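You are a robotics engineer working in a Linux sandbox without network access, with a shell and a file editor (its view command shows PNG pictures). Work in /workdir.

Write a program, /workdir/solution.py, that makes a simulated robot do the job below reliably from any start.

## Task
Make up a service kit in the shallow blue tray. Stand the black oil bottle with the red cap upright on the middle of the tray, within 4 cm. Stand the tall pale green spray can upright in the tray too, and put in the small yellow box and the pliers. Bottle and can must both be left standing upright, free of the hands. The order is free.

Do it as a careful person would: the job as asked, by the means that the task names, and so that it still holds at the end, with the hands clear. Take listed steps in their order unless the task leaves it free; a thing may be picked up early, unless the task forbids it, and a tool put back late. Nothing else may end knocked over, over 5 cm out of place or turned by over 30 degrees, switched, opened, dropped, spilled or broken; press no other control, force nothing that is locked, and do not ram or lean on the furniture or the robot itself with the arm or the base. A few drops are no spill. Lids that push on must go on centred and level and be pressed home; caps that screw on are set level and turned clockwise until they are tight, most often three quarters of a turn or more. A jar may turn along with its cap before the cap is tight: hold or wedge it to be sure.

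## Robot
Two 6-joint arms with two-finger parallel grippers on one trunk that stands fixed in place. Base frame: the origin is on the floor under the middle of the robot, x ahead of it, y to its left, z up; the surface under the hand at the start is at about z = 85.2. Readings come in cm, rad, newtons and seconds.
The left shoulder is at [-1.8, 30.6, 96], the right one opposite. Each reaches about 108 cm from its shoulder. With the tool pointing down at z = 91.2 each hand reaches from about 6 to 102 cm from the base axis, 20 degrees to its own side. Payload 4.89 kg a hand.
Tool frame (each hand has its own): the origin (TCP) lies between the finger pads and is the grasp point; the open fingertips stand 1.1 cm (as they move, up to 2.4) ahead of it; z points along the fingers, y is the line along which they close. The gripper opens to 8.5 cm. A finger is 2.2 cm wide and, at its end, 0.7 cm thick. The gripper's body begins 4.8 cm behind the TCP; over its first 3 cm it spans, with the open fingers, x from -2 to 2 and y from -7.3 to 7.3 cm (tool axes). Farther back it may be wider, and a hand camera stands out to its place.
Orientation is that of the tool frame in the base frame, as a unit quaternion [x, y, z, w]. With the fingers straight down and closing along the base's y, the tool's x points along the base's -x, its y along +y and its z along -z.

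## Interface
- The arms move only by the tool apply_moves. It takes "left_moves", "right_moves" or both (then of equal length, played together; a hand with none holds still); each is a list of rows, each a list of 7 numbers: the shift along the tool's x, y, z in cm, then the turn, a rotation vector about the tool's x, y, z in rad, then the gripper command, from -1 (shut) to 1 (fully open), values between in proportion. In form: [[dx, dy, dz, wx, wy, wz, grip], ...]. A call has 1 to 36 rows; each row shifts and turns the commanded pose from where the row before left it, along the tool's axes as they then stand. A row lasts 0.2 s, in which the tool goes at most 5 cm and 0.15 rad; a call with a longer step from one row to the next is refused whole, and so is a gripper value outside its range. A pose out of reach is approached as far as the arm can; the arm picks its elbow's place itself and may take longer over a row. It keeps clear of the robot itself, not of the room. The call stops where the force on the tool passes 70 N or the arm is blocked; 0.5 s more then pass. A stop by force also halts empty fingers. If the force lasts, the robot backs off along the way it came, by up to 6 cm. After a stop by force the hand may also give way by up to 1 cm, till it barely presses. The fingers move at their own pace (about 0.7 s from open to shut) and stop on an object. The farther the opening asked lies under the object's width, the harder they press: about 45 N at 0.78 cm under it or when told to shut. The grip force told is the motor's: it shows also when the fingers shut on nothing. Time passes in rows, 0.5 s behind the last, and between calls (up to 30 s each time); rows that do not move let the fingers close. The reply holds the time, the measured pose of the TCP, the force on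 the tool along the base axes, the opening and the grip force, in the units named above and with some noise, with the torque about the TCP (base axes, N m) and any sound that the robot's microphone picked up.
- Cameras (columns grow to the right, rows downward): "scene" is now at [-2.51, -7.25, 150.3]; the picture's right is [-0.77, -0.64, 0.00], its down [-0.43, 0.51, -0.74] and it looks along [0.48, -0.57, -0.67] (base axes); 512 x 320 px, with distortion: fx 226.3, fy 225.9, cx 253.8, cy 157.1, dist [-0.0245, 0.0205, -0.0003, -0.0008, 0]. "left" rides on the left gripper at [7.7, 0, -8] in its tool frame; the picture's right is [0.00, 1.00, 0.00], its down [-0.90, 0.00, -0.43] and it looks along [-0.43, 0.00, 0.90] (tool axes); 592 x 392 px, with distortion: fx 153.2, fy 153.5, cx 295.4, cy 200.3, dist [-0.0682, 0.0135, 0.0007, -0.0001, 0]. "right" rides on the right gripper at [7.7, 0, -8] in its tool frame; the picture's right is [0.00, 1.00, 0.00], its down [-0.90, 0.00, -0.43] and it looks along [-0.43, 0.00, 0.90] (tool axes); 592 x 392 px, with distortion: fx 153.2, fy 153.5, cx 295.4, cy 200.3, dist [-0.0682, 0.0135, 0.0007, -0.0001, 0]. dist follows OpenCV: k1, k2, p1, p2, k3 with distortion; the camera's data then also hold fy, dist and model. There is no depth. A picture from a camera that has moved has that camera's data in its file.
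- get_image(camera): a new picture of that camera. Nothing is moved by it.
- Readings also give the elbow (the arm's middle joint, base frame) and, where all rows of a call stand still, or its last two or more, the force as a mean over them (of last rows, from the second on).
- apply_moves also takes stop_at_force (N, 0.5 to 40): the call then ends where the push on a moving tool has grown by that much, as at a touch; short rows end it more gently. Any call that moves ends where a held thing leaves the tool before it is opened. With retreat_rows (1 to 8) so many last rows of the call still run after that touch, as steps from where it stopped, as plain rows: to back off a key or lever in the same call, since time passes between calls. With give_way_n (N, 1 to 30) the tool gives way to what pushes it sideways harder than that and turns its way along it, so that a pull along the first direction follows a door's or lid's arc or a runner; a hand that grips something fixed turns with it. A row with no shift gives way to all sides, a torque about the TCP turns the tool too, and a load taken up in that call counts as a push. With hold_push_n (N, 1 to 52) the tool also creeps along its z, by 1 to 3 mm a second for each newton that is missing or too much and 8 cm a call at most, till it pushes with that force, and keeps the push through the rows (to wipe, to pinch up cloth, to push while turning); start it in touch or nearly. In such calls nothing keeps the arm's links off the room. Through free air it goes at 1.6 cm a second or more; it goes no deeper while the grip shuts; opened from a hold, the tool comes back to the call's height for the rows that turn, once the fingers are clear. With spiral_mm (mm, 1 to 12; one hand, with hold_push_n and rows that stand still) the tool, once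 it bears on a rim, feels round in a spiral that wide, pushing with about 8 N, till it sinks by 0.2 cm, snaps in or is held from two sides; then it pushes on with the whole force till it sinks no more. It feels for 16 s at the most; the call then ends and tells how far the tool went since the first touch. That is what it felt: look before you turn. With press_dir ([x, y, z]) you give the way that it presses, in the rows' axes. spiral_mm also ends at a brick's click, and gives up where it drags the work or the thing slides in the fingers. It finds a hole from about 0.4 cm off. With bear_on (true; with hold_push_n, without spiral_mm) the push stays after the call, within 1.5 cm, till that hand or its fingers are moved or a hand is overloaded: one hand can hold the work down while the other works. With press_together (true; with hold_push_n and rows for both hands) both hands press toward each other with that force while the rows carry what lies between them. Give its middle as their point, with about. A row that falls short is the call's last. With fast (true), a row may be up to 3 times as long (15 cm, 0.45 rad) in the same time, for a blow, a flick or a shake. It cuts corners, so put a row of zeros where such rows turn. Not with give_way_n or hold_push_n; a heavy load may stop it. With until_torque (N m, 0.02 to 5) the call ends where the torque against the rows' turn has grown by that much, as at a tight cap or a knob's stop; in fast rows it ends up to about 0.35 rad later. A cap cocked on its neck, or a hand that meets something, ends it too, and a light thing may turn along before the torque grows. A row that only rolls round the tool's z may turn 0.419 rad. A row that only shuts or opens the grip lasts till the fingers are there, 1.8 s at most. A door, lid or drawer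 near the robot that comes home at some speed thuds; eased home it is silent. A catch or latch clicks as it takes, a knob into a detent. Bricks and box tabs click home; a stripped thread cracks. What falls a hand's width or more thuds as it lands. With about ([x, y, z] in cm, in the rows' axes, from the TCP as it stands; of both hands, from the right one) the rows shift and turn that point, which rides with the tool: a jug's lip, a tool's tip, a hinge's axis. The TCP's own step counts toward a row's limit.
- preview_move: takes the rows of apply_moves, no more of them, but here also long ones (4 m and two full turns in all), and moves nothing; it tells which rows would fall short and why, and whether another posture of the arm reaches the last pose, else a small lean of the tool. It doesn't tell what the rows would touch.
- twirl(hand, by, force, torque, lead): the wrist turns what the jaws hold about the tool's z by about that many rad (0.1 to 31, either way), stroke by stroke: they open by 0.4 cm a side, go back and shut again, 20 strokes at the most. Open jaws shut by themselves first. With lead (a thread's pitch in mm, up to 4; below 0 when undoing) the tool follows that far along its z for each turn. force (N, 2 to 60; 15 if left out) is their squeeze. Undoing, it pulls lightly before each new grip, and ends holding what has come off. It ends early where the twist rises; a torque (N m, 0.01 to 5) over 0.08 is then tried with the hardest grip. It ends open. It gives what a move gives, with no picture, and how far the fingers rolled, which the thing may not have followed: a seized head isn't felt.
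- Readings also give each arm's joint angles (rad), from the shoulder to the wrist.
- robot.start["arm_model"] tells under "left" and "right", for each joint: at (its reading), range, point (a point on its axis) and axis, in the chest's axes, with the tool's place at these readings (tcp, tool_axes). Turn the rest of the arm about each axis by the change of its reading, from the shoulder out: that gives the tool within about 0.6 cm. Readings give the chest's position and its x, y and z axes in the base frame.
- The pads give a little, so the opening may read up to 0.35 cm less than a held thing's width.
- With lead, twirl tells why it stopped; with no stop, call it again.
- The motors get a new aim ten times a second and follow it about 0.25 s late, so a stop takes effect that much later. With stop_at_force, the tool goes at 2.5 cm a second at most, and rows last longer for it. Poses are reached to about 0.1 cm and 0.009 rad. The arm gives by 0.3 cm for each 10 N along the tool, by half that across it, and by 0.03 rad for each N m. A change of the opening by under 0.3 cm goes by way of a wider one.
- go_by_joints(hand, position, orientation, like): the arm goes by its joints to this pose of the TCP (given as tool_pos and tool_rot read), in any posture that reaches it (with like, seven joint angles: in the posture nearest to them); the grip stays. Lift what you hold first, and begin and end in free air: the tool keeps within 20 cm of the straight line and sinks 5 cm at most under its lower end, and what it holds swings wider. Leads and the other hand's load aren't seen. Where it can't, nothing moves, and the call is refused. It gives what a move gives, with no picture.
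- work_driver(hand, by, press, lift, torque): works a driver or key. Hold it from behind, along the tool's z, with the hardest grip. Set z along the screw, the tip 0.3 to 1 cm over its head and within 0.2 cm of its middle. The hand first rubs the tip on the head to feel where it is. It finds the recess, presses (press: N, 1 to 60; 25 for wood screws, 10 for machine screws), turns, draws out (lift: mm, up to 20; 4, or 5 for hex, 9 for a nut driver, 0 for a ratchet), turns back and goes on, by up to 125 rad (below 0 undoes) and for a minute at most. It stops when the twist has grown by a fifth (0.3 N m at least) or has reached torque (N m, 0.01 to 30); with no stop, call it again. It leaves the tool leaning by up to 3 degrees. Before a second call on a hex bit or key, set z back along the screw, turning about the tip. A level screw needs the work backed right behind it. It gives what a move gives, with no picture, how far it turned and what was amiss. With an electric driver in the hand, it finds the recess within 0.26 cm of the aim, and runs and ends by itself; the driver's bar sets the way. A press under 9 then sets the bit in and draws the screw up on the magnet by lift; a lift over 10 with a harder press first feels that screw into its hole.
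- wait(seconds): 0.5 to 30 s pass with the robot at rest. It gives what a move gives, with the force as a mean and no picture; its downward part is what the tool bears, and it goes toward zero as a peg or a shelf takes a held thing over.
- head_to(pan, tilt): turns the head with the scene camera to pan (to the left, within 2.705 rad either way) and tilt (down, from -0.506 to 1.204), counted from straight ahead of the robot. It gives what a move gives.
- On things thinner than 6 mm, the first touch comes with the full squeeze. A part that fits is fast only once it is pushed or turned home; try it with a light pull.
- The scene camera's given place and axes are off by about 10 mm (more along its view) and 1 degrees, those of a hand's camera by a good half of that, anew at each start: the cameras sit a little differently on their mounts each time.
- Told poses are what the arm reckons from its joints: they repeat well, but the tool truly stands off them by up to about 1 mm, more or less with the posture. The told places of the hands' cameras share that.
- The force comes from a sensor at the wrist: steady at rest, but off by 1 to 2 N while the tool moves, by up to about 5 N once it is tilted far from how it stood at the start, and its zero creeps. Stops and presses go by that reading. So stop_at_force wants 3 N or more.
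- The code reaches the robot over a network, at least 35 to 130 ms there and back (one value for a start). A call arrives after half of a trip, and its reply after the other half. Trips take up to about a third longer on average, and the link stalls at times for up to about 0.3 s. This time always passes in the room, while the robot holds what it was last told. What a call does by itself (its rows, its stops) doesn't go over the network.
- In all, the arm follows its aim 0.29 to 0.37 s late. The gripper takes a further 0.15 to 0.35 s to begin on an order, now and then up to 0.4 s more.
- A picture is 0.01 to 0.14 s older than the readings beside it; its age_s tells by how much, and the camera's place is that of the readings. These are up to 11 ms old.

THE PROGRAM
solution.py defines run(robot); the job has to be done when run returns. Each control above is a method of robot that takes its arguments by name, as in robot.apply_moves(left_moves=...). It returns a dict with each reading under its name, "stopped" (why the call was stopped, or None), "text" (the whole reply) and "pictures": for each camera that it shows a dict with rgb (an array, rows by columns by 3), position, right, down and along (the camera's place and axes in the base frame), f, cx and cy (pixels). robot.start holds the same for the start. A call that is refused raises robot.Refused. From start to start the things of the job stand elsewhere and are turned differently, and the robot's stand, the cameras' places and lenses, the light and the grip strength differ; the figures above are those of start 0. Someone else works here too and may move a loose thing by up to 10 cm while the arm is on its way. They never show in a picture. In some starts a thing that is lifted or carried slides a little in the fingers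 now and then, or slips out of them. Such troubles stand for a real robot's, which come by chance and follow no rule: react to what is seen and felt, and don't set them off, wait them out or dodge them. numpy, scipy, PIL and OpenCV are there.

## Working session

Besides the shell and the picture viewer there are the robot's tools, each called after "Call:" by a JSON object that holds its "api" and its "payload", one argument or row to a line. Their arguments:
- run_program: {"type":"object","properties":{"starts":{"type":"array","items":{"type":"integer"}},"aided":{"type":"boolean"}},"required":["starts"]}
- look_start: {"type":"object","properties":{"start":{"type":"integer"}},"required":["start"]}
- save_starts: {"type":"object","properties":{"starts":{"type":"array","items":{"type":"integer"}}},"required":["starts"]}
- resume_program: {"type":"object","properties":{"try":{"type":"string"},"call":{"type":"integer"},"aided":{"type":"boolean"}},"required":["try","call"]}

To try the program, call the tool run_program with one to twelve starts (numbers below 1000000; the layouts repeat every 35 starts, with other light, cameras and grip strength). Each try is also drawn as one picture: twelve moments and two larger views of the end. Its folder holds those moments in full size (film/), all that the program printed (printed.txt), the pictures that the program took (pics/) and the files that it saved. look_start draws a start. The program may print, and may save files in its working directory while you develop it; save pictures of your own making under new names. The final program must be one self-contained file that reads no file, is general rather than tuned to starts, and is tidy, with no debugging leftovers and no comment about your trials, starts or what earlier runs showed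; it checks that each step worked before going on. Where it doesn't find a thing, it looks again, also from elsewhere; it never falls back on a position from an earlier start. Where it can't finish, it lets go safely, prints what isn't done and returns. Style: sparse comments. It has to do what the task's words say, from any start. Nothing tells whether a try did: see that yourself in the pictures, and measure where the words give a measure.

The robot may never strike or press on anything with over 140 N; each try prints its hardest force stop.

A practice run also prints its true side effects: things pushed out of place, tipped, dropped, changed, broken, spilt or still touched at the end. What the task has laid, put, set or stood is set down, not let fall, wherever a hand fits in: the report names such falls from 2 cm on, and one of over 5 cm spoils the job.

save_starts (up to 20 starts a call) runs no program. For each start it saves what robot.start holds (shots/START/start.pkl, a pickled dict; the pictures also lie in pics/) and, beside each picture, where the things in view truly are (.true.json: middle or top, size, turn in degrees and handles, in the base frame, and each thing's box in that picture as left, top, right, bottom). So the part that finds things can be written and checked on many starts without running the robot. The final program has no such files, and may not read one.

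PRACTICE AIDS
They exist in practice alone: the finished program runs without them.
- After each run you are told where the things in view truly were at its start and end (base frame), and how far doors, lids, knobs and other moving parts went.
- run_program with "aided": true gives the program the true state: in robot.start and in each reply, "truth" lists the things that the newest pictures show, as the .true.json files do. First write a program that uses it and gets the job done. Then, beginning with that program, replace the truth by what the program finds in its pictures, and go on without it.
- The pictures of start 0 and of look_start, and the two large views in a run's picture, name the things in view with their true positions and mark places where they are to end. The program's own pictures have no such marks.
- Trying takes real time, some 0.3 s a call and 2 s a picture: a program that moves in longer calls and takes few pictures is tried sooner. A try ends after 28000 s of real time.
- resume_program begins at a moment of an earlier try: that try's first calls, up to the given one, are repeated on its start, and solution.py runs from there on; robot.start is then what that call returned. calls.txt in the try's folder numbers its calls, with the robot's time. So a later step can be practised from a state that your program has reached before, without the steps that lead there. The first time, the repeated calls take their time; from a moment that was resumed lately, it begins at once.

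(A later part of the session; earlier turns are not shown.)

```bash
cd /workdir && cat src/e_room.py src/f_plan.py
```

```text
# ---------------------------------------------------------------- clearance and paths

# held: the thing's name and its pose in the tool frame; hang: how far held pliers hang down
Grip = namedtuple("Grip", "hand opening held hang", defaults=(None, 0.0))
LINKS = len(Arm.RADII)


def load_balls(held, on_the_way):
    """The held thing's balls in the tool frame. On the way, the pliers may swing down and creep at any time."""
    name, in_hand = held
    points = BALLS[name][:, :3]
    if name == "pliers" and on_the_way:
        R = turn(np.outer(np.linspace(0, 1.5, 4), unit(np.cross(UP, in_hand.R[:, 0]))))
        in_hand, points = Pose(in_hand.p + 0.6 * in_hand.R[:, 2], R @ in_hand.R), points * [1.2, 1, 0]
    points = apply(in_hand, points).reshape(-1, 3)
    return np.c_[points, np.resize(BALLS[name][:, 3], len(points))]


class Room:
    """What is where, and how much room a hand's pose leaves."""

    def __init__(self, arms, cameras):
        self.arms, self.cameras = arms, cameras
        self.things, self.resting = {}, {}
        self.tried, self.barred = {name: [] for name in BALLS}, []
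        self.clutter = self.bounds = None

    def having(self, name, pose):
        """The same room with the thing at that pose, or without it."""
        other = copy.copy(self)
        other.things = {n: p for n, p in {**self.things, name: pose}.items() if p}
        return other

    def fence(self, discs):
        """Keeps the arms over the area that these discs (x, y, radius) span: beyond it there may be walls."""
        outward = ring(1, 1, 1, 0, 32)[:, :2]
        self.bounds = outward, (discs[:, :2] @ outward.T + discs[:, 2:]).max(0)

    def within(self, points):
        outward, limits = self.bounds
        return (limits - points[..., :2] @ outward.T).min(-1)

    def body(self, grip, tool):
        arm = self.arms[grip.hand]
        q, ok, links = arm.solve(tool)
        hand = hand_balls(grip.opening, self.cameras[grip.hand])
        points, radii = np.concatenate([links, apply(tool, hand[:, :3])], -2), np.r_[arm.RADII, hand[:, 3]]
        return q, ok, points, radii

    def to_things(self, points, apart_from=None):
        return np.min([distance_to(name, pose, points) for name, pose in self.things.items() if name != apart_from]
                      + [np.full(points.shape[:-1], 20.0)], 0)

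    def gaps(self, grip, tools, target=None, on_the_way=False):
        """Each ball's gap at each tool pose, less a margin for what isn't known exactly; the balls; the joints."""
        q, ok, points, radii = self.body(grip, tools)
        own, knuckles = len(radii), LINKS + FINGER_BALLS
        margin = np.r_[np.full(LINKS, 0.7), np.full(own - LINKS, 0.4)]
        if grip.held:
            balls = load_balls(grip.held, on_the_way)
            points = np.concatenate([points, apply(tools, balls[:, :3])], 1)
            radii, margin = np.r_[radii, balls[:, 3]], np.r_[margin, np.full(len(balls), 0.3)]
        gap = np.minimum(self.within(points), self.to_things(points, target))
        if self.clutter:
            gap[:, 2:] = np.minimum(gap[:, 2:], self.clutter.distance(points[:, 2:]))
        above = points[..., 2] - BENCH
        above[:, :2] += 5
        above[:, LINKS:knuckles] += 5
        above[:, knuckles:own] += 1
        above[:, own:] += 0.7 if on_the_way and grip.held and grip.held[0] != "pliers" else 20
        gap = np.minimum(gap, above)
        trunk = np.hypot(points[..., 0] + 3, points[..., 1]) - 6
        gap = np.minimum(gap, trunk) - radii - margin

        outer = np.r_[LINKS - 3:LINKS, LINKS + 8:len(radii)]
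        own_arm = np.linalg.norm(points[:, outer, None] - points[:, None, :11], axis=-1) - radii[outer, None] - radii[:11]
        gap[:, outer] = np.minimum(gap[:, outer], own_arm.min(2) + 0.5)
        for hand, (other, other_radii) in self.resting.items():
            if hand != grip.hand:
                large = other_radii > 2
                apart = np.linalg.norm(points[:, :, None] - other[large], axis=-1) - np.maximum(other_radii[large], 8)
                gap = np.minimum(gap, apart.min(2) - radii - 1)
        if target in self.things:
            rest = np.r_[:LINKS, knuckles:own]
            touch = distance_to(target, self.things[target], points[:, rest]) - radii[rest]
            gap[:, rest] = np.minimum(gap[:, rest], 4 * (touch - 0.15))
        for posture in self.barred:
            gap[:, LINKS - 1] = np.minimum(gap[:, LINKS - 1], 15 * np.linalg.norm(q - posture, axis=1) - 4)
        gap[~ok] = -20
        return gap, points, q

    def clearance(self, grip, tools, target=None):
        ok = self.arms[grip.hand].solve(tools)[1]
        least = np.full(ok.shape, -20.0)
        if ok.any():
            least[ok] = self.gaps(grip, nth(tools, ok), target)[0].min(1)
        return least

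    def swing_gaps(self, grip, start, tools):
        """The shoulder's least gap as it swings round from the start to each pose, whatever the route."""
        arm, angles = self.arms[grip.hand], np.linspace(-2.9, 2.9, 291)
        gaps = self.to_things(arm.shoulder(angles)) - arm.RADII[0] - 0.7
        at = np.clip(np.searchsorted(angles, arm.solve(start)[0][0]), 1, len(angles) - 1)
        gaps = np.where(gaps >= gaps[at - 1:at + 1].min(), np.maximum(gaps, 0.5), gaps)
        least = np.r_[np.minimum.accumulate(gaps[:at][::-1])[::-1], np.minimum.accumulate(gaps[at:])]
        return np.interp(arm.solve(tools)[0][..., 0], angles, least)

    def path_gap(self, grip, path, enough):
        """The least gap along the path. A ball that is in a tight spot at either end may stay as near to it."""
        gap, points, q = self.gaps(grip, path, on_the_way=True)
        if gap[1:].min(initial=0) <= -20 or np.abs(np.diff(q, axis=0)).max(initial=0) > 0.6:
            return -20.0
        credit = 0
        for end in (0, -1):
            near = np.clip(2 - np.linalg.norm(points - points[end], axis=-1) / 5, 0, 1)
            credit = np.maximum(credit, (enough - gap[end] + 0.25) * near * (gap > gap[end] - 0.25))
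        return (gap + credit)[1:].min()

    def route(self, grip, start, goal, lowest=BENCH, enough=2.5):
        """Up, across and down, no higher than is worth it. Returns the legs and their clearance."""
        across = np.cross(UP, unit((goal.p - start.p) * [1, 1, 0]))
        base = max(lowest, min(start.p[2], goal.p[2]))
        options = itertools.product((0, 1.2, 2.3, 3.5, 5, 6.5, 8, 11, 15, 20, 26, 33), (0, 6, -6, 13, -13), (0, 1))
        best, best_merit = (None, -np.inf), -np.inf
        for cost, rise, bow, long_way in sorted((0.05 * (o[0] + 0.4 * abs(o[1]) + 8 * o[2]), *o) for o in options):
            if enough - cost < best_merit:
                break
            a, b = (self.arms[grip.hand].raised(q, max(base + rise - q.p[2], 0)) for q in (start, goal))
            middle = line(a, b, bow * across, long_way)
            if self.arms[grip.hand].solve(middle)[1][1:].all():
                legs = [line(start, a), middle, line(b, goal)]
                gap = self.path_gap(grip, join(legs), enough)
                merit = min(gap, enough) + 2 * min(gap - 0.5, 0) - cost
                if merit > best_merit:
                    best, best_merit = (legs, gap), merit
        return best

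    def high_route(self, grip, start, goal, height):
        """A route at that height if there is a clear one, else at any."""
        legs, gap = self.route(grip, start, goal, height)
        return (legs, gap) if gap > 0.5 else self.route(grip, start, goal)

    def lowered(self, grip, legs):
        """The same route, kept low wherever there is room: what is carried low can't fall far."""
        start, middle, goal = nth(legs[0], 0), legs[1], nth(legs[2], -1)
        needed = np.minimum(self.gaps(grip, middle, on_the_way=True)[0], 2.4) - 0.1
        drops, steps = np.zeros(len(middle.p)), np.arange(len(middle.p))
        for drop in np.arange(0, 30, 0.5):
            clear = (self.gaps(grip, shifted(middle, -(drop + 0.5) * UP), on_the_way=True)[0] > needed).all(1)
            drops[clear & (drops == drop)] += 0.5
            if drops.max() <= drop:
                break
        drops[-1] = min(drops[-1], middle.p[-1, 2] - goal.p[2])
        drops = (drops + 1.5 * np.abs(steps[:, None] - steps)).min(1)
        middle = shifted(middle, -drops[:, None] * UP)
        low = [line(start, nth(middle, 0)), middle, line(nth(middle, -1), goal)]
        return low if self.path_gap(grip, join(low), 1.0) > min(self.path_gap(grip, join(legs), 1.0), 1.0) - 0.2 else legs


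def line(start, goal, bow=0.0, long_way=False):
    """Poses from start to goal; the turn about the vertical is kept apart, so that upright stays upright."""
    spin = heading(goal.R @ start.R.T)
    if long_way:
        spin -= np.copysign(2 * np.pi, spin)
    rest = turn_between(start.R, turn_z(-spin) @ goal.R)
    steps = max((np.linalg.norm(goal.p - start.p) + np.linalg.norm(bow)) / 2.0, (abs(spin) + np.linalg.norm(rest)) / 0.12)
    t = np.linspace(0, 1, int(np.ceil(steps)) + 1 + (steps == 0))[:, None]
    return Pose(start.p + t * (goal.p - start.p) + np.sin(np.pi * t) * bow, turn_z(spin * t[:, 0]) @ turn(t * rest) @ start.R)


def pieces(path, most):
    """The path cut into even pieces of at most so many steps."""
    steps = len(path.p) - 1
    cuts = np.linspace(0, steps, 1 + int(np.ceil(steps / max(most, 1)))).round().astype(int)
    return [nth(path, slice(a, b + 1)) for a, b in zip(cuts, cuts[1:])]


def timed(path, speed, spin):
    """The path resampled to one pose a row, in runs that fit into a call, each with a gentle start and end."""
    angles = Rotation.from_matrix(np.swapaxes(path.R[:-1], 1, 2) @ path.R[1:]).as_rotvec()
    cost = np.maximum(np.linalg.norm(np.diff(path.p, axis=0), axis=1) / speed, np.linalg.norm(angles, axis=1) / spin)
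    clock = np.r_[0, np.cumsum(cost + 1e-9)]
    runs = int(np.ceil((clock[-1] - 0.01) / (MOST_ROWS - 3)))
    for run in range(runs):
        rows = np.arange(int(np.ceil(clock[-1] / runs)) + (2 if clock[-1] > 1 else 0))
        pace = np.minimum(np.minimum(rows, rows[::-1]) + 1, 3)
        at = np.interp((run + np.cumsum(pace) / pace.sum()) * clock[-1] / runs, clock, np.arange(len(clock)))
        i = np.minimum(at.astype(int), len(cost) - 1)
        t = (at - i)[:, None]
        yield Pose(path.p[i] + t * (path.p[i + 1] - path.p[i]), path.R[i] @ turn(t * angles[i]))


def camera_poses(room, grip, start, eyes, aims):
    """Tool poses within reach that put the camera at the eyes with the aims in the free part of its picture,
    and the effort of getting there."""
    eyes, aims = (np.repeat(a, 12, 0) for a in np.broadcast_arrays(eyes, aims))
    spins = np.arange(len(eyes)) * np.pi / 6
    z = unit(aims - eyes)
    x = unit(np.cross(np.c_[np.sin(spins), -np.cos(spins), 0 * spins], z))
    R = np.stack([x, np.cross(z, x), z], -1)
    tools = Pose(eyes - R @ room.cameras[grip.hand], R)
    q, ok, _ = room.arms[grip.hand].solve(tools)
    ok &= (z[:, 2] < -0.55) & (np.abs(q[:, 5]) < 2.6) & (room.swing_gaps(grip, start, tools) > 0.4)
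    return nth(tools, ok), effort(room.arms[grip.hand], start, nth(tools, ok))


def effort(arm, start, tools):
    return np.abs(arm.solve(tools)[0] - arm.solve(start)[0]) @ [2, 1, 1, 1, 1, 1.5]


# ---------------------------------------------------------------- grips and places

ORDER = ("pliers", "box", "can", "bottle")
HOVER = 7.0
ABOVE_ALL = BENCH + 28
OVER_HANDLES = 13.0
WIDTH = {"bottle": 4.0, "can": 6.5, "box": 2.8, "pliers": 2.0}
APPROACH = {"bottle": 7.2, "can": FULL_OPEN, "box": 6.4, "pliers": 4.8}
RELEASE = {"bottle": 6.2, "can": FULL_OPEN, "box": 5.2, "pliers": 3.8}
MIDDLE = {"bottle": (0, 0, 9), "can": (0, 0, 10), "box": (0, 0, 4.25), "pliers": (-3, 0.5, 0.6)}
ALL_ROUND = np.arange(24) * np.pi / 12

# tool: where the hand takes hold or lets go; outcome: the tool's and the thing's poses once that is in its place
Plan = namedtuple("Plan", "tool legs gap merit outcome")


def backed(tools, by):
    return Pose(tools.p - by * tools.R[..., 2], tools.R)


def grips(name, pose):
    """Tool poses that take hold of the thing, and how much each is disliked."""
    level_yaws = ALL_ROUND[::12] + np.arctan2(pose.R[2, 1], pose.R[2, 0])
    if name == "bottle":
        yaws, most = (ALL_ROUND, 60) if is_upright(pose) else (level_yaws, 120)
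        rows = [((0, 0, 21.3), yaw, lean, 0.012 * abs(lean)) for yaw in yaws for lean in range(-most, most + 1, 15)]
    elif name == "can":
        upright = (16.8, 55, 0.4), (15.5, 65, 0.1), (13.0, 72, 0), (14.5, 80, 0.3)
        yaws, holds = (ALL_ROUND, upright) if is_upright(pose) else (level_yaws, [(11.0, lean, 0) for lean in (66, 74, 82, 90)])
        rows = [((0, 0, height), yaw, side * lean, cost + 0.3 * (side < 0)) for yaw in yaws for side in (1, -1) for height, lean, cost in holds]
    elif name == "box" and is_upright(pose):
        rows = [((0, 0, 6.2), yaw, lean, 0.012 * abs(lean)) for yaw in ALL_ROUND[::6] for lean in range(-60, 61, 15)]
    else:
        flat = name == "pliers"
        long_axis = pose.R[:, 0 if flat else 2]
        point = pose.p + pose.R @ ((0.1, 0, 0.6) if flat else MIDDLE[name])
        pose = standing(*point[:2], np.arctan2(long_axis[1], long_axis[0]), max(point[2] - (0.5 if flat else 0.8), BENCH + 0.1))
        rows = [(1.1 * np.sin(np.radians(abs(lean))) * UP - finger_reach(WIDTH[name]) * tool_axes(yaw, np.radians(lean))[:, 2], yaw, lean,
                 0.06 * abs(lean) + 0.002 * lean ** 2 + 0.8 * (yaw == 0) if flat else 0.012 * abs(lean))
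                for yaw in (0, np.pi) for lean in np.arange(-4, 5) * (8 if flat else 11)]
    tools = compose(pose, stack([Pose(np.array(point, float), tool_axes(yaw, np.radians(lean))) for point, yaw, lean, _ in rows]))
    if name == "bottle":
        tools.p[:, 2] = np.maximum(tools.p[:, 2], TRAY_FLOOR + 2.6)
    return tools, np.array([row[3] for row in rows])


def lift(name, pose, tool):
    """The path that takes the gripped thing off the bench, and the thing's pose in the hand after it.
    A fallen bottle is swung up about its foot. Only while it lies low can its weight turn the cap between the fingers."""
    if name != "bottle" or is_upright(pose):
        return line(tool, shifted(tool, UP)), compose(invert(tool), pose)
    tilt, axis, cap = lean_of(pose.R), unit(upright_turn(pose.R[:, 2])), pose.p + pose.R @ CAP
    angles = np.linspace(0, tilt, 16)[:, None]
    edge = pose.p + 2.9 * np.cross(axis, -pose.R[:, 2])
    caps = edge + turn(angles * axis) @ (cap - edge)
    caps += (0.4 * angles / tilt + np.clip(angles - tilt + 0.2, 0, 1) * 5 * max(BENCH + TRAY_HEIGHT + 1 - edge[2], 1)) * UP
    pivot = np.clip(np.arccos(-tool.R[:, 2] @ pose.R[:, 2]) - 1.1, 0, max(2 * (tilt - 0.9), 0))
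    turns = turn((angles - pivot * np.minimum(angles / max(tilt - 0.9, 0.1), 1)) * axis)
    path = Pose(caps + turns @ (tool.p - cap), turns @ tool.R)
    return path, compose(invert(nth(path, -1)), Pose(caps[-1] - CAP, at_rest(name, pose.R)))


def in_tray(name, pose, tray):
    """How far the thing keeps within the tray's walls."""
    x, y, _ = np.moveaxis(apply(compose(invert(tray), pose), BALLS[name][:, :3]), -1, 0)
    return (-outline_distance(x, y, *TRAY_HALF, TRAY_CORNER) - 1.0 - BALLS[name][:, 3]).min(-1)


def off_middle(name, pose, tray):
    return (np.linalg.norm((apply(pose, BALLS[name][:, :3]) - tray.p)[..., :2], axis=-1) - BALLS[name][:, 3]).min(-1)


def is_done(name, things):
    if name not in things or "tray" not in things:
        return False
    pose, tray = things[name], things["tray"]
    if name == "bottle":
        well_placed = np.linalg.norm((pose.p - tray.p)[:2]) < 2.8
    else:
        well_placed = off_middle(name, pose, tray) > 4 or is_done("bottle", things)
    return well_placed and in_tray(name, pose, tray) > -0.8 and (name in ("box", "pliers") or lean_of(pose.R) < 0.1)


def at_rest(name, R):
    """The nearest orientation in which the thing may be set down."""
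    axes = {"box": np.r_[R.T, -R.T], "pliers": np.array([R[:, 2], -R[:, 2]])}.get(name, R.T[2:])
    return turn(upright_turn(axes[np.argmax(axes[:, 2])])) @ R


def in_the_way(room, name, spots):
    """Dislike of spots that things still to come will need: the flat pliers get the end that the bottle comes in by."""
    things, tray = room.things, room.things["tray"]
    to_come = [other for other in ORDER if other != name and other in things and not is_done(other, things)]
    side = np.sign((things["bottle"].p - tray.p) @ tray.R[:, 0]) if "bottle" in to_come else 0
    at_that_end = side * (spots - tray.p) @ tray.R[:, 0] > 0
    if name == "pliers":
        return 1.5 * ~at_that_end * bool({"box", "can"} & set(to_come))
    costs = 1.5 * at_that_end * ("pliers" in to_come)
    for other in {"bottle", "can"} & set(to_come):
        lane = np.linspace(things[other].p, tray.p, 20)
        costs = costs + 0.15 * np.clip(14 - np.linalg.norm(spots[:, None] - lane, axis=-1).min(1), 0, None)
    return costs


def places(room, name, pose):
    """Poses for the thing in the tray, turned about the vertical from pose, and how much each is disliked."""
    tray, rest = room.things["tray"], at_rest(name, pose.R)
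    if name == "bottle":
        spots = apply(tray, np.array([(0, 0, 0), (1.5, 0, 0), (-1.5, 0, 0), (0, 1.5, 0), (0, -1.5, 0)]))
        costs = np.linalg.norm(spots - tray.p, axis=1)
    else:
        spots = apply(tray, np.array([(side * x, y, 0) for side in (1, -1) for x in (9, 10.5, 12, 13.5, 15)
                                      for y in (-7, -5, -2.5, 0, 2.5, 5, 7)]))
        costs = in_the_way(room, name, spots)
    spots, costs = np.repeat(spots, 24, 0), np.repeat(costs, 24)
    across = rest[:, np.argmin(np.abs(rest[2]) + [0, 0.1, 0.2])]
    R = np.tile(turn_z(ALL_ROUND + heading(tray.R) - np.arctan2(across[1], across[0])), (len(spots) // 24, 1, 1)) @ rest
    p = spots - (R @ MIDDLE[name]) * [1, 1, 0]
    p[:, 2] = TRAY_FLOOR - lowest_point(name, Pose(np.zeros(3), rest))
    poses = Pose(p, R)
    keep = in_tray(name, poses, tray) > 0.9
    if name != "bottle":
        aside = off_middle(name, poses, tray)
        keep &= (aside > 7.5) | is_done("bottle", room.things)
        costs = costs + 0.25 * np.clip(10 - aside, 0, None)
    return nth(poses, keep), costs[keep]


def strain(arm, tools):
    """Dislike of postures near the ends of the arm's reach and of its joints' ranges."""
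    q = arm.solve(tools)[0]
    return np.clip(0.3 - np.minimum(q - arm.LOW, arm.HIGH - q), 0, None).sum(-1) * 4


def worth(gaps):
    return np.where(gaps > 0, 2.2 * np.sqrt(np.clip(gaps, 0, 2.5)), 5 * gaps - 1)


def rank_places(room, grip, start):
    """Tool poses that set the held thing down, best first; their gaps and merits."""
    name, in_hand = grip.held
    room, arm = room.having(name, None), room.arms[grip.hand]
    poses, costs = places(room, name, compose(start, in_hand))
    tools = compose(poses, invert(in_hand))
    swing = room.swing_gaps(grip, start, tools)
    keep = arm.solve(tools)[1] & arm.solve(backed(tools, HOVER))[1] & (swing > -0.5)
    tools, costs, swing = nth(tools, keep), costs[keep], swing[keep]
    gaps = np.minimum(room.clearance(Grip(grip.hand, RELEASE[name], grip.held), tools), swing + 1)
    gaps = np.minimum(gaps, room.clearance(Grip(grip.hand, RELEASE[name]), backed(tools, HOVER)))
    merits = worth(gaps) - costs - 0.06 * effort(arm, start, tools) - strain(arm, tools)
    order = np.argsort(-merits)
    return nth(tools, order), gaps[order], merits[order]


def descent(grip, tool):
    """The last stretch to the pose that sets the thing down. Hanging pliers land on their handles and are laid over."""
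    name, in_hand = grip.held
    if name != "pliers":
        return line(shifted(tool, 2.5 * UP), tool)
    share = np.linspace(0, 1, 5)[:, None]
    arc = grip.hang * ((share - 0.55) * (tool.R @ in_hand.R[:, 0]) + (1 - share ** 2 / 3) * UP)
    points = dense(np.r_[[(*arc[0, :2], OVER_HANDLES)], arc, [np.zeros(3)]])[:-3]
    return Pose(tool.p + points, np.tile(tool.R, (len(points), 1, 1)))


def plan_to(room, grip, start, tool, gap=np.inf, merit=0.0):
    """The way by which the held thing is set down with the tool at this pose."""
    room, down = room.having(grip.held[0], None), descent(grip, tool)
    legs, way = room.route(grip, start, nth(down, 0), down.p[0, 2], enough=1.0)
    if not legs:
        return None
    way = min(way, room.clearance(grip, down).min() + 0.5)
    merit += 3 * min(way - 1, 0) - 0.1 * max(legs[1].p[0, 2] - tool.p[2] - 5, 0)
    return Plan(tool, legs, min(gap, way), merit, (tool, compose(tool, grip.held[1])))


def plan_carry(room, grip, start, tries=6):
    tools, gaps, merits = rank_places(room, grip, start)
    best = None
    for i in range(min(tries, len(gaps))):
        if best and best.merit > merits[i] - 0.4:
            break
        plan = plan_to(room, grip, start, nth(tools, i), gaps[i], merits[i])
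        if plan and (not best or plan.merit > best.merit):
            best = plan
    return best


def plan_pick(room, hand, start, name):
    """The grip from which the thing can best be brought to a place in the tray, with the route to above it."""
    arm, pose, empty = room.arms[hand], room.things[name], Grip(hand, APPROACH[name])
    tools, costs = grips(name, pose)
    for R in room.tried[name][1:]:
        costs = costs + np.clip(1.5 - np.linalg.norm(tools.R - R, axis=(1, 2)), 0, None)
    gaps = np.min([room.clearance(empty, backed(tools, by), name) for by in (0, HOVER / 2, HOVER)]
                  + [room.swing_gaps(empty, start, backed(tools, HOVER)) + 0.5], 0)
    merits = worth(gaps) - costs - 0.04 * effort(arm, start, tools) - strain(arm, tools)
    options = []
    for i in np.argsort(-merits):
        if gaps[i] < -1 or (len(options) > 3 and merits[i] + 3.3 < sorted(o[0] for o in options)[-3]) or len(options) > 30:
            break
        path, in_hand = lift(name, pose, nth(tools, i))
        grip, way = Grip(hand, WIDTH[name], (name, in_hand)), room.having(name, None).clearance(Grip(hand, WIDTH[name]), path)[1:].min()
        place_merits = rank_places(room, grip, nth(path, -1))[2] if way > min(gaps[i], 0.3) - 0.3 else []
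        if len(place_merits):
            options.append((merits[i] + place_merits[0], i, grip, nth(path, -1)))
    best = None
    for promise, i, grip, lifted in sorted(options, reverse=True)[:5]:
        if best and best.merit > promise - 0.5:
            break
        tool = nth(tools, i)
        near = np.linalg.norm(start.p - backed(tool, HOVER).p) < 8
        legs, gap = room.high_route(empty, start, backed(tool, HOVER), BENCH if near else ABOVE_ALL)
        carry = gap > -1 and plan_carry(room, grip, lifted, tries=2)
        if carry:
            plan = Plan(tool, legs, min(gaps[i], gap, carry.gap), merits[i] + carry.merit + 5 * min(gap - 0.5, 0), carry.outcome)
            best = plan if not best or plan.merit > best.merit else best
    return best


def plan_order(room, hand, start, names, least_gap, bound=np.inf):
    """The least lack of room with which these things can go in one after the other, the first of them, and its plan."""
    best = min(bound, 5.0 * len(names)), None, None
    for name in names:
        plan = best[0] > 0.2 and plan_pick(room, hand, start, name)
        lack = max(0.2 - plan.gap, 0) if plan and plan.gap > least_gap else np.inf
        if lack < best[0] - 0.2:
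            (tool, pose), others = plan.outcome, [other for other in names if other != name]
            lack += plan_order(room.having(name, pose), hand, backed(tool, HOVER), others, least_gap, best[0] - lack)[0]
        if lack < best[0] - 0.2:
            best = lack, name, plan
    return best
```

```bash
cd /workdir && cat src/g_job.py
```

```text
# ---------------------------------------------------------------- the job

SURE = {"tray": 0.6, "bottle": 0.6, "can": 0.8, "box": 0.6, "pliers": 0.8}


class Trouble(Exception):
    pass


class Job:
    def __init__(self, robot):
        self.robot, self.state = robot, dict(robot.start)
        pictures = robot.start["pictures"]
        self.cameras = {name: Camera(pictures[name], self.tool(name) if name in HANDS else None) for name in pictures}
        self.room = Room({hand: Arm(hand, robot.start) for hand in HANDS}, {hand: self.cameras[hand].mount.p for hand in HANDS})
        self.views = [View(self.cameras[name], pictures[name], FULL_OPEN) for name in pictures]
        self.asked = dict.fromkeys(HANDS, FULL_OPEN)
        self.hand = self.held = self.apparent = None
        self.hang = self.tare = 0.0
        self.doubted, self.dropped = set(), set()
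        self.known_free = np.concatenate([np.c_[points[:, :2], radii + 8] for points, radii in map(self.body, HANDS)]
                                         + [[(*(arm.base - 14 * arm.mirror)[:2], 19) for arm in self.room.arms.values()]])

    # ---- moving

    def tool(self, hand=None):
        hand = hand or self.hand
        return Pose(np.array(self.state[f"{hand}_tool_pos"], float), Rotation.from_quat(self.state[f"{hand}_tool_rot"]).as_matrix())

    def opening(self, hand=None):
        return float(np.clip(self.state[f"{hand or self.hand}_opening"], 0, FULL_OPEN))

    def grip(self, hand=None):
        return Grip(hand or self.hand, self.opening(hand), self.held, self.hang)

    def upward_force(self):
        return self.state[f"{self.hand}_ft_force"][2]

    def body(self, hand):
        return self.room.body(self.grip(hand), self.tool(hand))[2:]

    def rows(self, poses, hand):
        """The rows that lead from where the tool is through these poses."""
        steps = compose(invert(join([stack([self.tool(hand)]), nth(poses, slice(-1))])), poses)
        grip = np.full(len(poses.p), 2 * self.asked[hand] / FULL_OPEN - 1)
        return {f"{hand}_moves": np.c_[steps.p, Rotation.from_matrix(steps.R).as_rotvec(), grip].tolist()}

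    def is_refused(self, legs):
        """Asks the robot whether it can follow the legs. Postures that it can't take are avoided from then on."""
        path = join(legs)
        path = nth(path, np.linspace(0, len(path.p) - 1, min(len(path.p), MOST_ROWS)).round().astype(int))
        short = self.robot.preview_move(**self.rows(path, self.hand)).get(f"{self.hand} hand would fall short")
        if short:
            log("REFUSED", short)
            rows = np.int32(re.findall(r"\d+", short.split("(")[0])) - 1
            self.room.barred += list(self.room.arms[self.hand].solve(path)[0][rows[[0, -1]]])
        return bool(short)

    def follow(self, legs, speed=4.0, spin=0.13, hand=None, **options):
        """Moves along the legs. Returns why it was stopped, if it was."""
        hand, calls = hand or self.hand, []
        for poses in (poses for leg in legs for poses in timed(leg, speed, spin)):
            calls.append(join([calls.pop(), poses]) if calls and len(calls[-1].p) + len(poses.p) <= MOST_ROWS else poses)
        for call in calls:
            self.state.update(self.robot.apply_moves(**self.rows(call, hand), **options))
            if self.state["stopped"]:
                return self.state["stopped"]
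            if np.linalg.norm(self.tool(hand).p - call.p[-1]) > 1.5:
                return "the arm fell short"
        return None

    def move(self, legs, **options):
        stopped = self.follow(legs, **options)
        if stopped:
            raise Trouble(stopped)

        self.asked[self.hand] = opening
        self.state.update(self.robot.apply_moves(**{f"{self.hand}_moves": [[0.0] * 6 + [2 * opening / FULL_OPEN - 1]] * 3}))

    # ---- looking

    def look(self, name=None):
        name = name or self.hand
        picture = self.robot.get_image(camera=name)["pictures"][name]
        return View(self.cameras[name], picture, self.opening(name) if name in HANDS else None)

    def level(self, points):
        inside = False
        if "tray" in self.room.things:
            x, y, _ = np.moveaxis((points - self.room.things["tray"].p) @ self.room.things["tray"].R, -1, 0)
            inside = outline_distance(x, y, *TRAY_HALF, TRAY_CORNER) < -1
        return np.where(inside, TRAY_FLOOR, BENCH + 0 * points[..., 0])

    def middle(self):
        return np.mean([pose.p for pose in self.room.things.values()], 0)

    def refence(self):
        discs = [self.known_free, np.reshape([(*pose.p[:2], 15) for pose in self.room.things.values()], (-1, 3))]
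        if self.room.clutter:
            discs.append(np.c_[self.room.clutter.bench, np.full(len(self.room.clutter.bench), 5)])
        self.room.fence(np.concatenate(discs))

    def find(self, name, views, middle, reach, fallen=False):
        if name == "pliers":
            return locate_pliers(views, self.level, middle, reach)
        return locate(name, views, self.level if name != "tray" else lambda p: BENCH,
                      lambda p: p[0] > 10 and np.linalg.norm((p - middle)[:2]) < reach, fallen)

    def take_stock(self, views):
        things = self.room.things
        for name in PARTS:
            found = self.find(name, views, *((things["tray"].p, 70) if "tray" in things else (np.zeros(3), 135)))
            if found and found.score > SURE[name]:
                things[name] = found.pose
        if self.hand and self.cameras[self.hand].calibrated:
            found = self.find("pliers", views, self.middle(), 50)
            if found.score > SURE["pliers"]:
                things["pliers"] = found.pose
        self.refence()

    def prepare(self):
        """Gets a first idea of where the work is, picks the nearer hand, and takes the other one out of its way."""
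        self.take_stock(self.views)
        for pan in (0.0, -0.7, 0.7, -1.4, 1.4):
            if len(self.room.things) < 2:
                self.state.update(self.robot.head_to(pan=pan, tilt=0.75))
                self.views.append(self.look("scene"))
                self.take_stock(self.views)
        if not self.room.things:
            raise Trouble("none of the things is in sight")
        self.hand = min(HANDS, key=lambda hand: np.linalg.norm(self.room.arms[hand].base - self.middle()))
        for hand in HANDS:
            tool = self.tool(hand)
            self.follow([line(tool, shifted(tool, max(BENCH + 39 - tool.p[2], 0) * UP))], hand=hand)
        for hand in set(HANDS) - {self.hand}:
            arm = self.room.arms[hand]
            self.follow([line(self.tool(hand), Pose(arm.base + [36, 12, 28] * arm.mirror, self.tool(hand).R))], hand=hand)
            self.room.resting[hand] = self.body(hand)

    def stereo_poses(self, tool):
        axes = tool.R @ self.cameras[self.hand].mount.R
        return [shifted(tool, -BASELINE * axes[..., 0]), shifted(tool, -BASELINE * axes[..., 1]), tool]

    def next_station(self, seen, focus, spread, stereo=False):
        """Goes to the clear place that adds most to what the views have shown around the focus points."""
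        middle, camera = np.mean(focus, 0), self.cameras[self.hand]
        spots = np.concatenate([level_grid(middle, 54, 9, BENCH + height).reshape(-1, 3) for height in (0, 21)])
        weight = np.exp(-(np.linalg.norm((spots[:, None] - focus)[..., :2], axis=-1).min(1) / spread) ** 2)
        weight *= np.clip((spots[:, 0] - np.min(focus, 0)[0]) / 10 + 1, 0, 1)
        eyes = np.concatenate([level_grid(middle, 42, 7, BENCH + height).reshape(-1, 3) for height in (46, 52)])
        aims = np.concatenate([share * middle + (1 - share) * (eyes * [1, 1, 0] + BENCH * UP) for share in (0.2, 0.7)])
        tools, efforts = camera_poses(self.room, self.grip(), self.tool(), np.tile(eyes, (2, 1)), aims)

        def sight(poses):
            rays = spots - poses.p[:, None]
            x, y = np.moveaxis(camera.project(rays @ poses.R), -1, 0) / np.reshape(camera.rays.shape[1::-1], (2, 1, 1))
            rays = unit(rays)
            return rays, np.clip((-rays[..., 2] - 0.4) * 4, 0, 1) * (np.abs(x - 0.5) < 0.42) * (y > 0.08) * (y < 0.62)

        rays, shown = sight(compose(tools, camera.mount))
        novelty, unlike = np.ones(shown.shape), np.ones(len(efforts))
        for view in seen:
            old_rays, old = sight(stack([view.pose]))
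            novelty *= 1 - old * (0.3 + 0.7 * np.exp(-((rays - old_rays) ** 2).sum(-1) / 0.25))
            unlike = np.minimum(unlike, np.linalg.norm(tools.R[..., 1] - view.tool.R[:, 1], axis=1))
        gain = (shown * novelty) @ weight
        merit = gain / gain.max(initial=1e-9) + 0.3 * unlike * stereo - 0.02 * efforts
        for n, batch in enumerate(np.array_split(np.argsort(-merit), 1 + len(merit) // 200)):
            stops = self.stereo_poses(nth(tools, batch))[0 if stereo else 2:]
            for i in np.flatnonzero(np.min([self.room.clearance(self.grip(), poses) for poses in stops], 0) > 0.5)[:2]:
                route = self.room.high_route if self.room.clutter else self.room.route
                legs, gap = route(self.grip(), self.tool(), nth(stops[0], i), BENCH + 34)
                if gap > max(0.4 - 0.3 * n, -2) and not self.is_refused(legs + [stack([nth(poses, i) for poses in stops])]):
                    self.move(legs)
                    views = [self.look()]
                    for poses in stops[1:]:
                        self.move([line(self.tool(), nth(poses, i))])
                        views.append(self.look())
                    return views
        raise Trouble("no place to look from")

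    def survey(self):
        """Looks the bench over from several sides: calibrates the camera, finds the things, maps the rest."""
        room, camera = self.room, self.cameras[self.hand]
        stations, mains = [], []
        while len(stations) < 5 or (len(room.things) < 5 and len(stations) < 9):
            focus = np.array([pose.p for pose in room.things.values()])
            stations.append(self.next_station(mains, focus, 22 if len(room.things) == 5 else 40, stereo=True))
            mains.append(stations[-1][-1])
            if len(stations) in (3, 5, 7):
                calibrate(camera, mains + [view for view in self.views if view.camera is camera], self.middle())
            self.take_stock(mains + [view for view in self.views if view.camera is camera or not camera.calibrated])
        clutter, arm = Clutter(self.middle()), room.arms[self.hand]
        for station in stations:
            for view in station[:-1]:
                view.update()
            links = np.r_[arm.solve(station[-1].tool)[2], [arm.base]][::2]
            radii = np.r_[arm.RADII, 9][::2]
            clutter.add(station, lambda x: (room.to_things(x) < 2) | (np.linalg.norm(x[:, None] - links, axis=-1) < radii + 4).any(1)
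                        | (np.linalg.norm(x - arm.base, axis=-1) < 15))
        clutter.settle(room.to_things)
        room.clutter = clutter
        self.refence()

    def search(self, names):
        """Looks for these things afresh, from more and more sides, till the views agree on where they are."""
        things, views, names = self.room.things, [], list(names)
        last = {name: things.get(name, things["tray"]).p for name in names}
        self.asked[self.hand] = FULL_OPEN
        while names and len(views) < 7:
            views += self.next_station(views, np.array([last[name] for name in names]), 10 + 3 * len(views))
            for name in names[:] if len(views) > 1 else ():
                found = self.find(name, views, last[name], min(10 * len(views), 40), fallen=True)
                plain = found and (name == "pliers" or is_upright(found.pose))
                if found and found.score > SURE[name] * (1 if plain else 2) and len(views) > (1 if plain else 2):
                    things[name] = found.pose
                    names.remove(name)
        for name in set(names) - {"tray"}:
            things.pop(name, None)
        self.doubted.clear()
        self.refence()

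    def watch(self):
        """Takes a picture and follows the things that it shows to have moved. Returns it, and whether any had."""
        view, things, moved = self.look(), self.room.things, False
        for name in (name for name in PARTS if name in things and not (self.held and name == self.held[0])):
            judge = edge_match if name == "tray" else lambda *args: agreement(*args)[0]
            score = judge(name, things[name], view)
            if score > 0.5 or agreement(name, things[name], view)[1] < 0.3 or (name == "tray" and view.pose.p[2] < BENCH + 21):
                continue
            found = self.find(name, [view], main_spot(name, things[name]), 13, fallen=name != "bottle")
            if found and found.score > 0.4 and displacement(name, things[name], found.pose) > (3.0 if name == "tray" else 1.5):
                log("watch", name, score, judge(name, found.pose, view), found.pose.p)
                if judge(name, found.pose, view) > max(0.6, score + 0.25):
                    things[name], moved = found.pose, True
                    self.doubted.add(name)
        return view, moved

    # ---- picking up

    def check_ahead(self):
        view, moved = self.watch()
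        if moved:
            raise Trouble("something has moved")
        return view

    def refit(self, name, view, least_gain=-0.025):
        """The thing's pose from close by, if that agrees better with the picture than the known one."""
        old = self.room.things[name]
        if name == "pliers":
            pose, score = locate_pliers([view], self.level, old.p, 3)
        else:
            ways = ON_LEVEL[:2] if name == "bottle" or (name == "can" and is_upright(old)) else ON_LEVEL
            pose = fit(name, old, [view], rounds=3, ways=ways, trust=1.0 if name == "can" else 0.02)
            if agreement(name, pose, view)[0] < agreement(name, old, view)[0] + least_gain:
                pose = old
            score = agreement(name, pose, view, max)[0]
        log("refit", name, score, pose.p - old.p, heading(pose.R @ old.R.T))
        if score < 0.45:
            self.doubted.add(name)
            raise Trouble(f"the {name} isn't where it was")
        return pose

    def reach_for(self, name, plan):
        """Goes to just short of the thing, looking on the way. Returns the pose in which to take hold."""
        for attempt in (1, 2, 3):
            if self.is_refused(plan.legs + [line(backed(plan.tool, HOVER), plan.tool), lift(name, self.room.things[name], plan.tool)[0]]):
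                break
            self.asked[self.hand] = APPROACH[name]
            self.move(plan.legs[:2])
            for piece in pieces(plan.legs[2], 6):
                if len(plan.legs[2].p) > 3:
                    self.check_ahead()
                self.move([piece], speed=2.5)
            pose = self.refit(name, self.check_ahead())
            change, self.room.things[name] = compose(pose, invert(self.room.things[name])), pose
            tool = compose(change, plan.tool)
            if np.linalg.norm(tool.p - plan.tool.p) < 1.0 and abs(heading(change.R)) < 0.15 * attempt:
                self.move([line(self.tool(), backed(tool, HOVER))], speed=1.5)
                return tool
            plan = plan_pick(self.room, self.hand, self.tool(), name)
            if not plan:
                break
        raise Trouble(f"no way to take hold of the {name}")

    def pick(self, name, plan):
        tool = self.reach_for(name, plan)
        try:
            for by in (HOVER / 2, 0):
                self.move([line(self.tool(), backed(tool, by))], speed=1.0, stop_at_force=6)
                if np.linalg.norm(self.refit(name, self.check_ahead(), 0.18).p - self.room.things[name].p) > 1.3:
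                    raise Trouble(f"the {name} has moved")
            self.tare = self.upward_force()
            self.set_grip(0.0)
            log("grip", name, self.opening(), self.state[f"{self.hand}_grip_force"])
            if abs(self.opening() - WIDTH[name]) > 0.8:
                raise Trouble(f"the fingers missed the {name}")
        except Trouble:
            self.doubted.add(name)
            self.let_go(name)
            raise
        pose, tool = self.room.things[name], self.tool()
        path, in_hand = lift(name, pose, tool)
        self.held = name, in_hand
        if name != "pliers":
            seen = fit(name, pose, [self.look()], ways=ANY_WAY[:3], trust=0.3)
            self.apparent = shifted(in_hand, (seen.p - pose.p) @ tool.R)
        if self.carry([path], speed=0.5, stop_at_force=25):
            self.abandon()
            raise Trouble(f"the {name} is stuck")

    def let_go(self, name):
        self.set_grip(max(RELEASE[name], self.asked[self.hand]))
        self.held, self.hang = None, 0.0
        self.follow([line(self.tool(), backed(self.tool(), HOVER))], speed=1.5)

    # ---- setting down

    def carry(self, legs, **options):
        """Moves with the thing in the hand. Returns why it was stopped, if it was."""
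        name, in_hand = self.held
        stopped = self.follow(legs, **options)
        self.room.things[name] = compose(self.tool(), in_hand)
        if "left the tool" in str(stopped) or self.opening() < WIDTH[name] - 1.0:
            spot = apply(self.room.things[name], np.array([MIDDLE[name]]))[0]
            self.room.things[name] = standing(*spot[:2], z=self.level(spot))
            self.doubted.add(name)
            self.dropped.add(name)
            if self.opening() > 0.5 and self.tare - self.upward_force() > 1.8:
                self.lower()
            self.let_go(name)
            raise Trouble(f"the {name} slipped out")
        return stopped

    def lower(self):
        """Goes straight down till what hangs in the fingers bears on something."""
        self.follow([line(self.tool(), shifted(self.tool(), (BENCH + 2 - self.tool().p[2]) * UP))], speed=0.3, stop_at_force=4)

    def has_changed(self):
        """Looks whether the held thing has slid in the fingers or another one has moved, and follows it."""
        (name, in_hand), tool, (view, moved) = self.held, self.tool(), self.watch()
        slip = name != "pliers" and slip_of(name, compose(tool, self.apparent), view)
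        if slip:
            slip = compose(invert(tool), compose(slip, tool))
            self.held, self.apparent = (name, compose(slip, in_hand)), compose(slip, self.apparent)
        return moved or bool(slip)

    def set_down(self, plan, early):
        """Carries out the plan and lets go. False if something changed on the way, or the touch came too early."""
        name, down = self.held[0], descent(self.grip(), plan.tool)
        log("carry", plan.gap, plan.tool.p, plan.legs[1].p[0, 2] - plan.tool.p[2])
        legs = plan.legs if name == "pliers" else self.room.having(name, None).lowered(self.grip(), plan.legs)
        log("heights", np.round(join(legs).p[:, 2] - plan.tool.p[2] + 0.4, 1))
        if self.is_refused(legs + [down, line(plan.tool, backed(plan.tool, HOVER))]):
            return False
        for piece in (piece for leg in legs for piece in pieces(leg, 9)):
            stopped = self.carry([piece], speed=2.5, spin=0.1)
            if self.has_changed() or stopped:
                return False
        down = join([down, stack([shifted(plan.tool, -3.5 * UP)])])
        self.carry([down], speed=0.4 if name == "pliers" else 0.25, stop_at_force=14 if self.hang else 4)
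        log("down", self.tool().p - plan.tool.p)
        height = self.tool().p[2] - plan.tool.p[2]
        if height > early:
            self.hang = max(self.hang, height) if name == "pliers" else 0.0
            self.carry([line(self.tool(), shifted(self.tool(), 1.5 * UP))], speed=1.0)
            return False
        self.room.things[name] = compose(plan.tool, self.held[1])
        self.dropped.discard(name)
        self.let_go(name)
        self.watch()
        return True

    def place(self, name):
        """Sets the held thing down in the tray, or else back where it came from."""
        origin = compose(self.tool(), self.held[1])
        origin = shifted(origin, (self.level(origin.p) - lowest_point(name, origin)) * UP)
        for attempt in range(12):
            self.has_changed()
            plan = attempt < 9 and plan_carry(self.room, self.grip(), self.tool())
            if not plan or plan.gap < -2:
                plan = plan_to(self.room, self.grip(), self.tool(), compose(origin, invert(self.held[1])))
            if not plan or plan.gap < -2:
                break
            if self.set_down(plan, 0.8 if attempt < 2 else 2.8):
                return
        self.abandon()
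        raise Trouble(f"no way to set the {name} down in the tray")

    def abandon(self):
        """Sets what is in the hand down on whatever is below."""
        self.doubted.add(self.held[0])
        self.dropped.add(self.held[0])
        self.lower()
        self.let_go(self.held[0])

    # ---- the whole

    def undone(self):
        return [name for name in ORDER if name in self.dropped or not is_done(name, self.room.things)]

    def leave_fallen(self):
        """What has slipped into the tray and lies well there is set down anew only where the hand gets at it with ease."""
        for name in [name for name in self.dropped if is_done(name, self.room.things)]:
            plan = len(self.room.tried[name]) < 4 and plan_pick(self.room, self.hand, self.tool(), name)
            if not plan or plan.gap < 0.3:
                print(f"The {name} slipped from the fingers into the tray; left there.")
                self.dropped.remove(name)

    def work(self):
        self.prepare()
        self.survey()
        if "tray" not in self.room.things:
            raise Trouble("the tray is nowhere to be seen")
        room, dead_ends = self.room, 0
        for _ in range(20):
            try:
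                log("things", {n: np.round([*p.p, heading(p.R), lean_of(p.R)], 2).tolist() for n, p in self.room.things.items()})
                if self.doubted:
                    self.search(self.doubted)
                self.leave_fallen()
                if not self.undone():
                    self.search(self.room.things)
                    if not self.undone():
                        return
                names = sorted(set(self.undone()) & set(room.things), key=lambda n: (len(room.tried[n]) // 3, ORDER.index(n)))
                lack, name, plan = plan_order(room, self.hand, self.tool(), names, -1.0 - 0.4 * dead_ends)
                log("options", lack, name, plan and plan.gap, plan and plan.tool.R[:, 2])
                if plan:
                    room.tried[name].append(plan.tool.R)
                    self.pick(name, plan)
                    self.place(name)
                elif dead_ends < 3:
                    dead_ends += 1
                    self.doubted.update(self.undone())
                else:
                    break
            except Trouble as trouble:
                log("TROUBLE", trouble)
        raise Trouble("no way to go on")

    def withdraw(self):
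        if self.held:
            self.abandon()
        if self.hand:
            top = self.room.arms[self.hand].raised(self.tool(), max(ABOVE_ALL - self.tool().p[2], 0))
            self.follow([line(self.tool(), top)], speed=1.0, stop_at_force=10)


def run(robot):
    job = Job(robot)
    try:
        job.work()
    except (Trouble, robot.Refused) as trouble:
        print(f"Stopped: {trouble}.")
        job.withdraw()
    log("things", {n: np.round([*p.p, heading(p.R), lean_of(p.R)], 2).tolist() for n, p in job.room.things.items()})
    undone = job.undone()
    print(f"Not set down in the tray as asked: {', '.join(undone)}." if undone else "The kit is complete.")
```

```bash
cd /workdir && cat dev/t_show.py dev/t_fallen.py dev/x_drop.py dev/mk.py; ls runs/028_start146 | head; cd dev && python t_show.py 028 146 48 53 58 68 69 70
```

```text
from t_run import *
run,s=sys.argv[1],int(sys.argv[2]); ids=list(map(int,sys.argv[3:]))
D,V=open_run(run,s); ims=[]; print('fix',np.round(D['fix'],3))
for i in ids:
    v=V(abs(i)); sh=D['shots'][abs(i)]; P={n:S.Pose(*p) for n,p in sh['things'].items()}
    im=overlay(v,P,masks=i<0); cv2.putText(im,str(i),(5,20),0,.7,(0,255,255),2); ims.append(im)
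while len(ims)%2: ims.append(ims[0]*0)
cv2.imwrite('/workdir/v/m.png',np.vstack([np.hstack(ims[k:k+2]) for k in range(0,len(ims),2)]))
from t_run import *
S.log=lambda *a: print('   ',*[np.round(x,2) if not isinstance(x,str) else x for x in a])
run,s,name=sys.argv[1],int(sys.argv[2]),sys.argv[3]; ids=list(map(int,sys.argv[4:]))
j,D,V=restore(run,s,ids[-1]); VV=[V(i) for i in ids]; T=truth_at(D,ids[-1])
for k in ('motor oil bottle','lid') if name=='bottle' else ('parts cleaner can','spray button') if name=='can' else ('yellow spark plug box',): print(k,T[k]['centre'],T[k].get('yaw'),T[k].get('tilt'))
t=time.time(); f=j.find(name,VV,j.room.things['tray'].p,45,True); print(time.time()-t,f.score,'mid',S.apply(f.pose,np.array([[0,0,dict(bottle=11.1,can=10.5,box=4.25)[name]],[0,0,21.5]])).round(1).tolist(),'tilt',np.degrees(S.lean_of(f.pose.R)).round())
j.room.things[name]=f.pose; j.held=None; j.refence(); t=time.time(); p=S.plan_pick(j.room,j.hand,j.tool(),name); print(time.time()-t,p and (p.gap,p.tool.p,p.tool.R[:,2],p.outcome[0].R[:,2]))
tools,c=S.grips(name,f.pose); e=S.Grip(j.hand,S.APPROACH[name])
for i in range(len(c)):
    T=S.nth(tools,i)
    if T.R[2,2]<-.3:
        path,_=S.lift(name,f.pose,T); print(T.R[:,2].round(2),T.R[:,0].round(1),why(j.room,e,T,name),'|',j.room.clearance(e,S.backed(S.stack([T]),7),name).round(1),j.room.having(name,None).clearance(S.Grip(j.hand,4),path)[1:].min().round(1))
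ims=[]
for v in VV:
    im=overlay(v,{name:f.pose},False)
    if name=='bottle': cv2.polylines(im,[np.int32(v.project(S.apply(f.pose,np.array([[-5.5,0,0],[5.5,0,0],[5.5,0,16],[0,0,21],[-5.5,0,16.]]))))],True,(0,255,0))
    ims.append(im)
while len(ims)%2: ims.append(ims[0]*0)
cv2.imwrite('/workdir/v/m.png',np.vstack([np.hstack(ims[k:k+2]) for k in range(0,len(ims),2)]))
TARGETS=('bottle',); ONLY=False
_carry=Job.carry
def _c(self,legs,**o):
    name,ih=self.held
    if name in self.todo and len(legs[0].p)>2 and o.get('speed')==2.5:
        tray=self.room.things['tray']; P=compose(legs[0],ih); mid=P.p+P.R@MIDDLE[name]; x,y,_=((mid-tray.p)@tray.R).T; d=outline_distance(x,y,*TRAY_HALF,TRAY_CORNER)-self.off
        k=np.flatnonzero((d[:-1]>0)&(d[1:]<=0))
        if len(k):
            k=k[0]; t=d[k]/(d[k]-d[k+1]); end=Pose(legs[0].p[k]*(1-t)+t*legs[0].p[k+1],legs[0].R[k]); self.todo.remove(name)
            self.follow([join([nth(legs[0],slice(k+1)),stack([end])])],**o); log('INJECT',name,self.off)
            self.set_grip(8.5); self.robot.wait(seconds=1.5)
            f=self.follow; self.follow=lambda *a,**k: (setattr(self,'follow',f),'left the tool')[1]
            self.asked[self.hand]=0; self.state[self.hand+'_opening']=0
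    return _carry(self,legs,**o)
Job.carry=_c
def BODY(robot):
    global ORDER
    rng=np.random.default_rng(int(robot.start['pictures']['right']['rgb'].sum())%9973)
    Job.todo=[TARGETS[rng.integers(len(TARGETS))]]; Job.off=rng.uniform(-2,0.7)
    if ONLY: ORDER=tuple(Job.todo)
    _run(robot)
import sys,glob
src=''.join(open(f).read() for f in sorted(glob.glob('/workdir/src/[a-z]_*.py')))
if len(sys.argv)>1 and sys.argv[1]=='final': out=src
else:
    out=src+open('/workdir/dev/dbg.py').read()+(open('/workdir/dev/'+sys.argv[1]).read() if len(sys.argv)>1 else 'BODY=_run\n')
open('/workdir/solution.py','w').write(out); compile(out,'s','exec'); print(out.count('\n'),'lines')
calls.txt
film
film.png
log.txt
pics
printed.txt
shots.pkl
solution.py
fix [ 0.338  0.669  0.542 -0.    -0.014  0.009]
```

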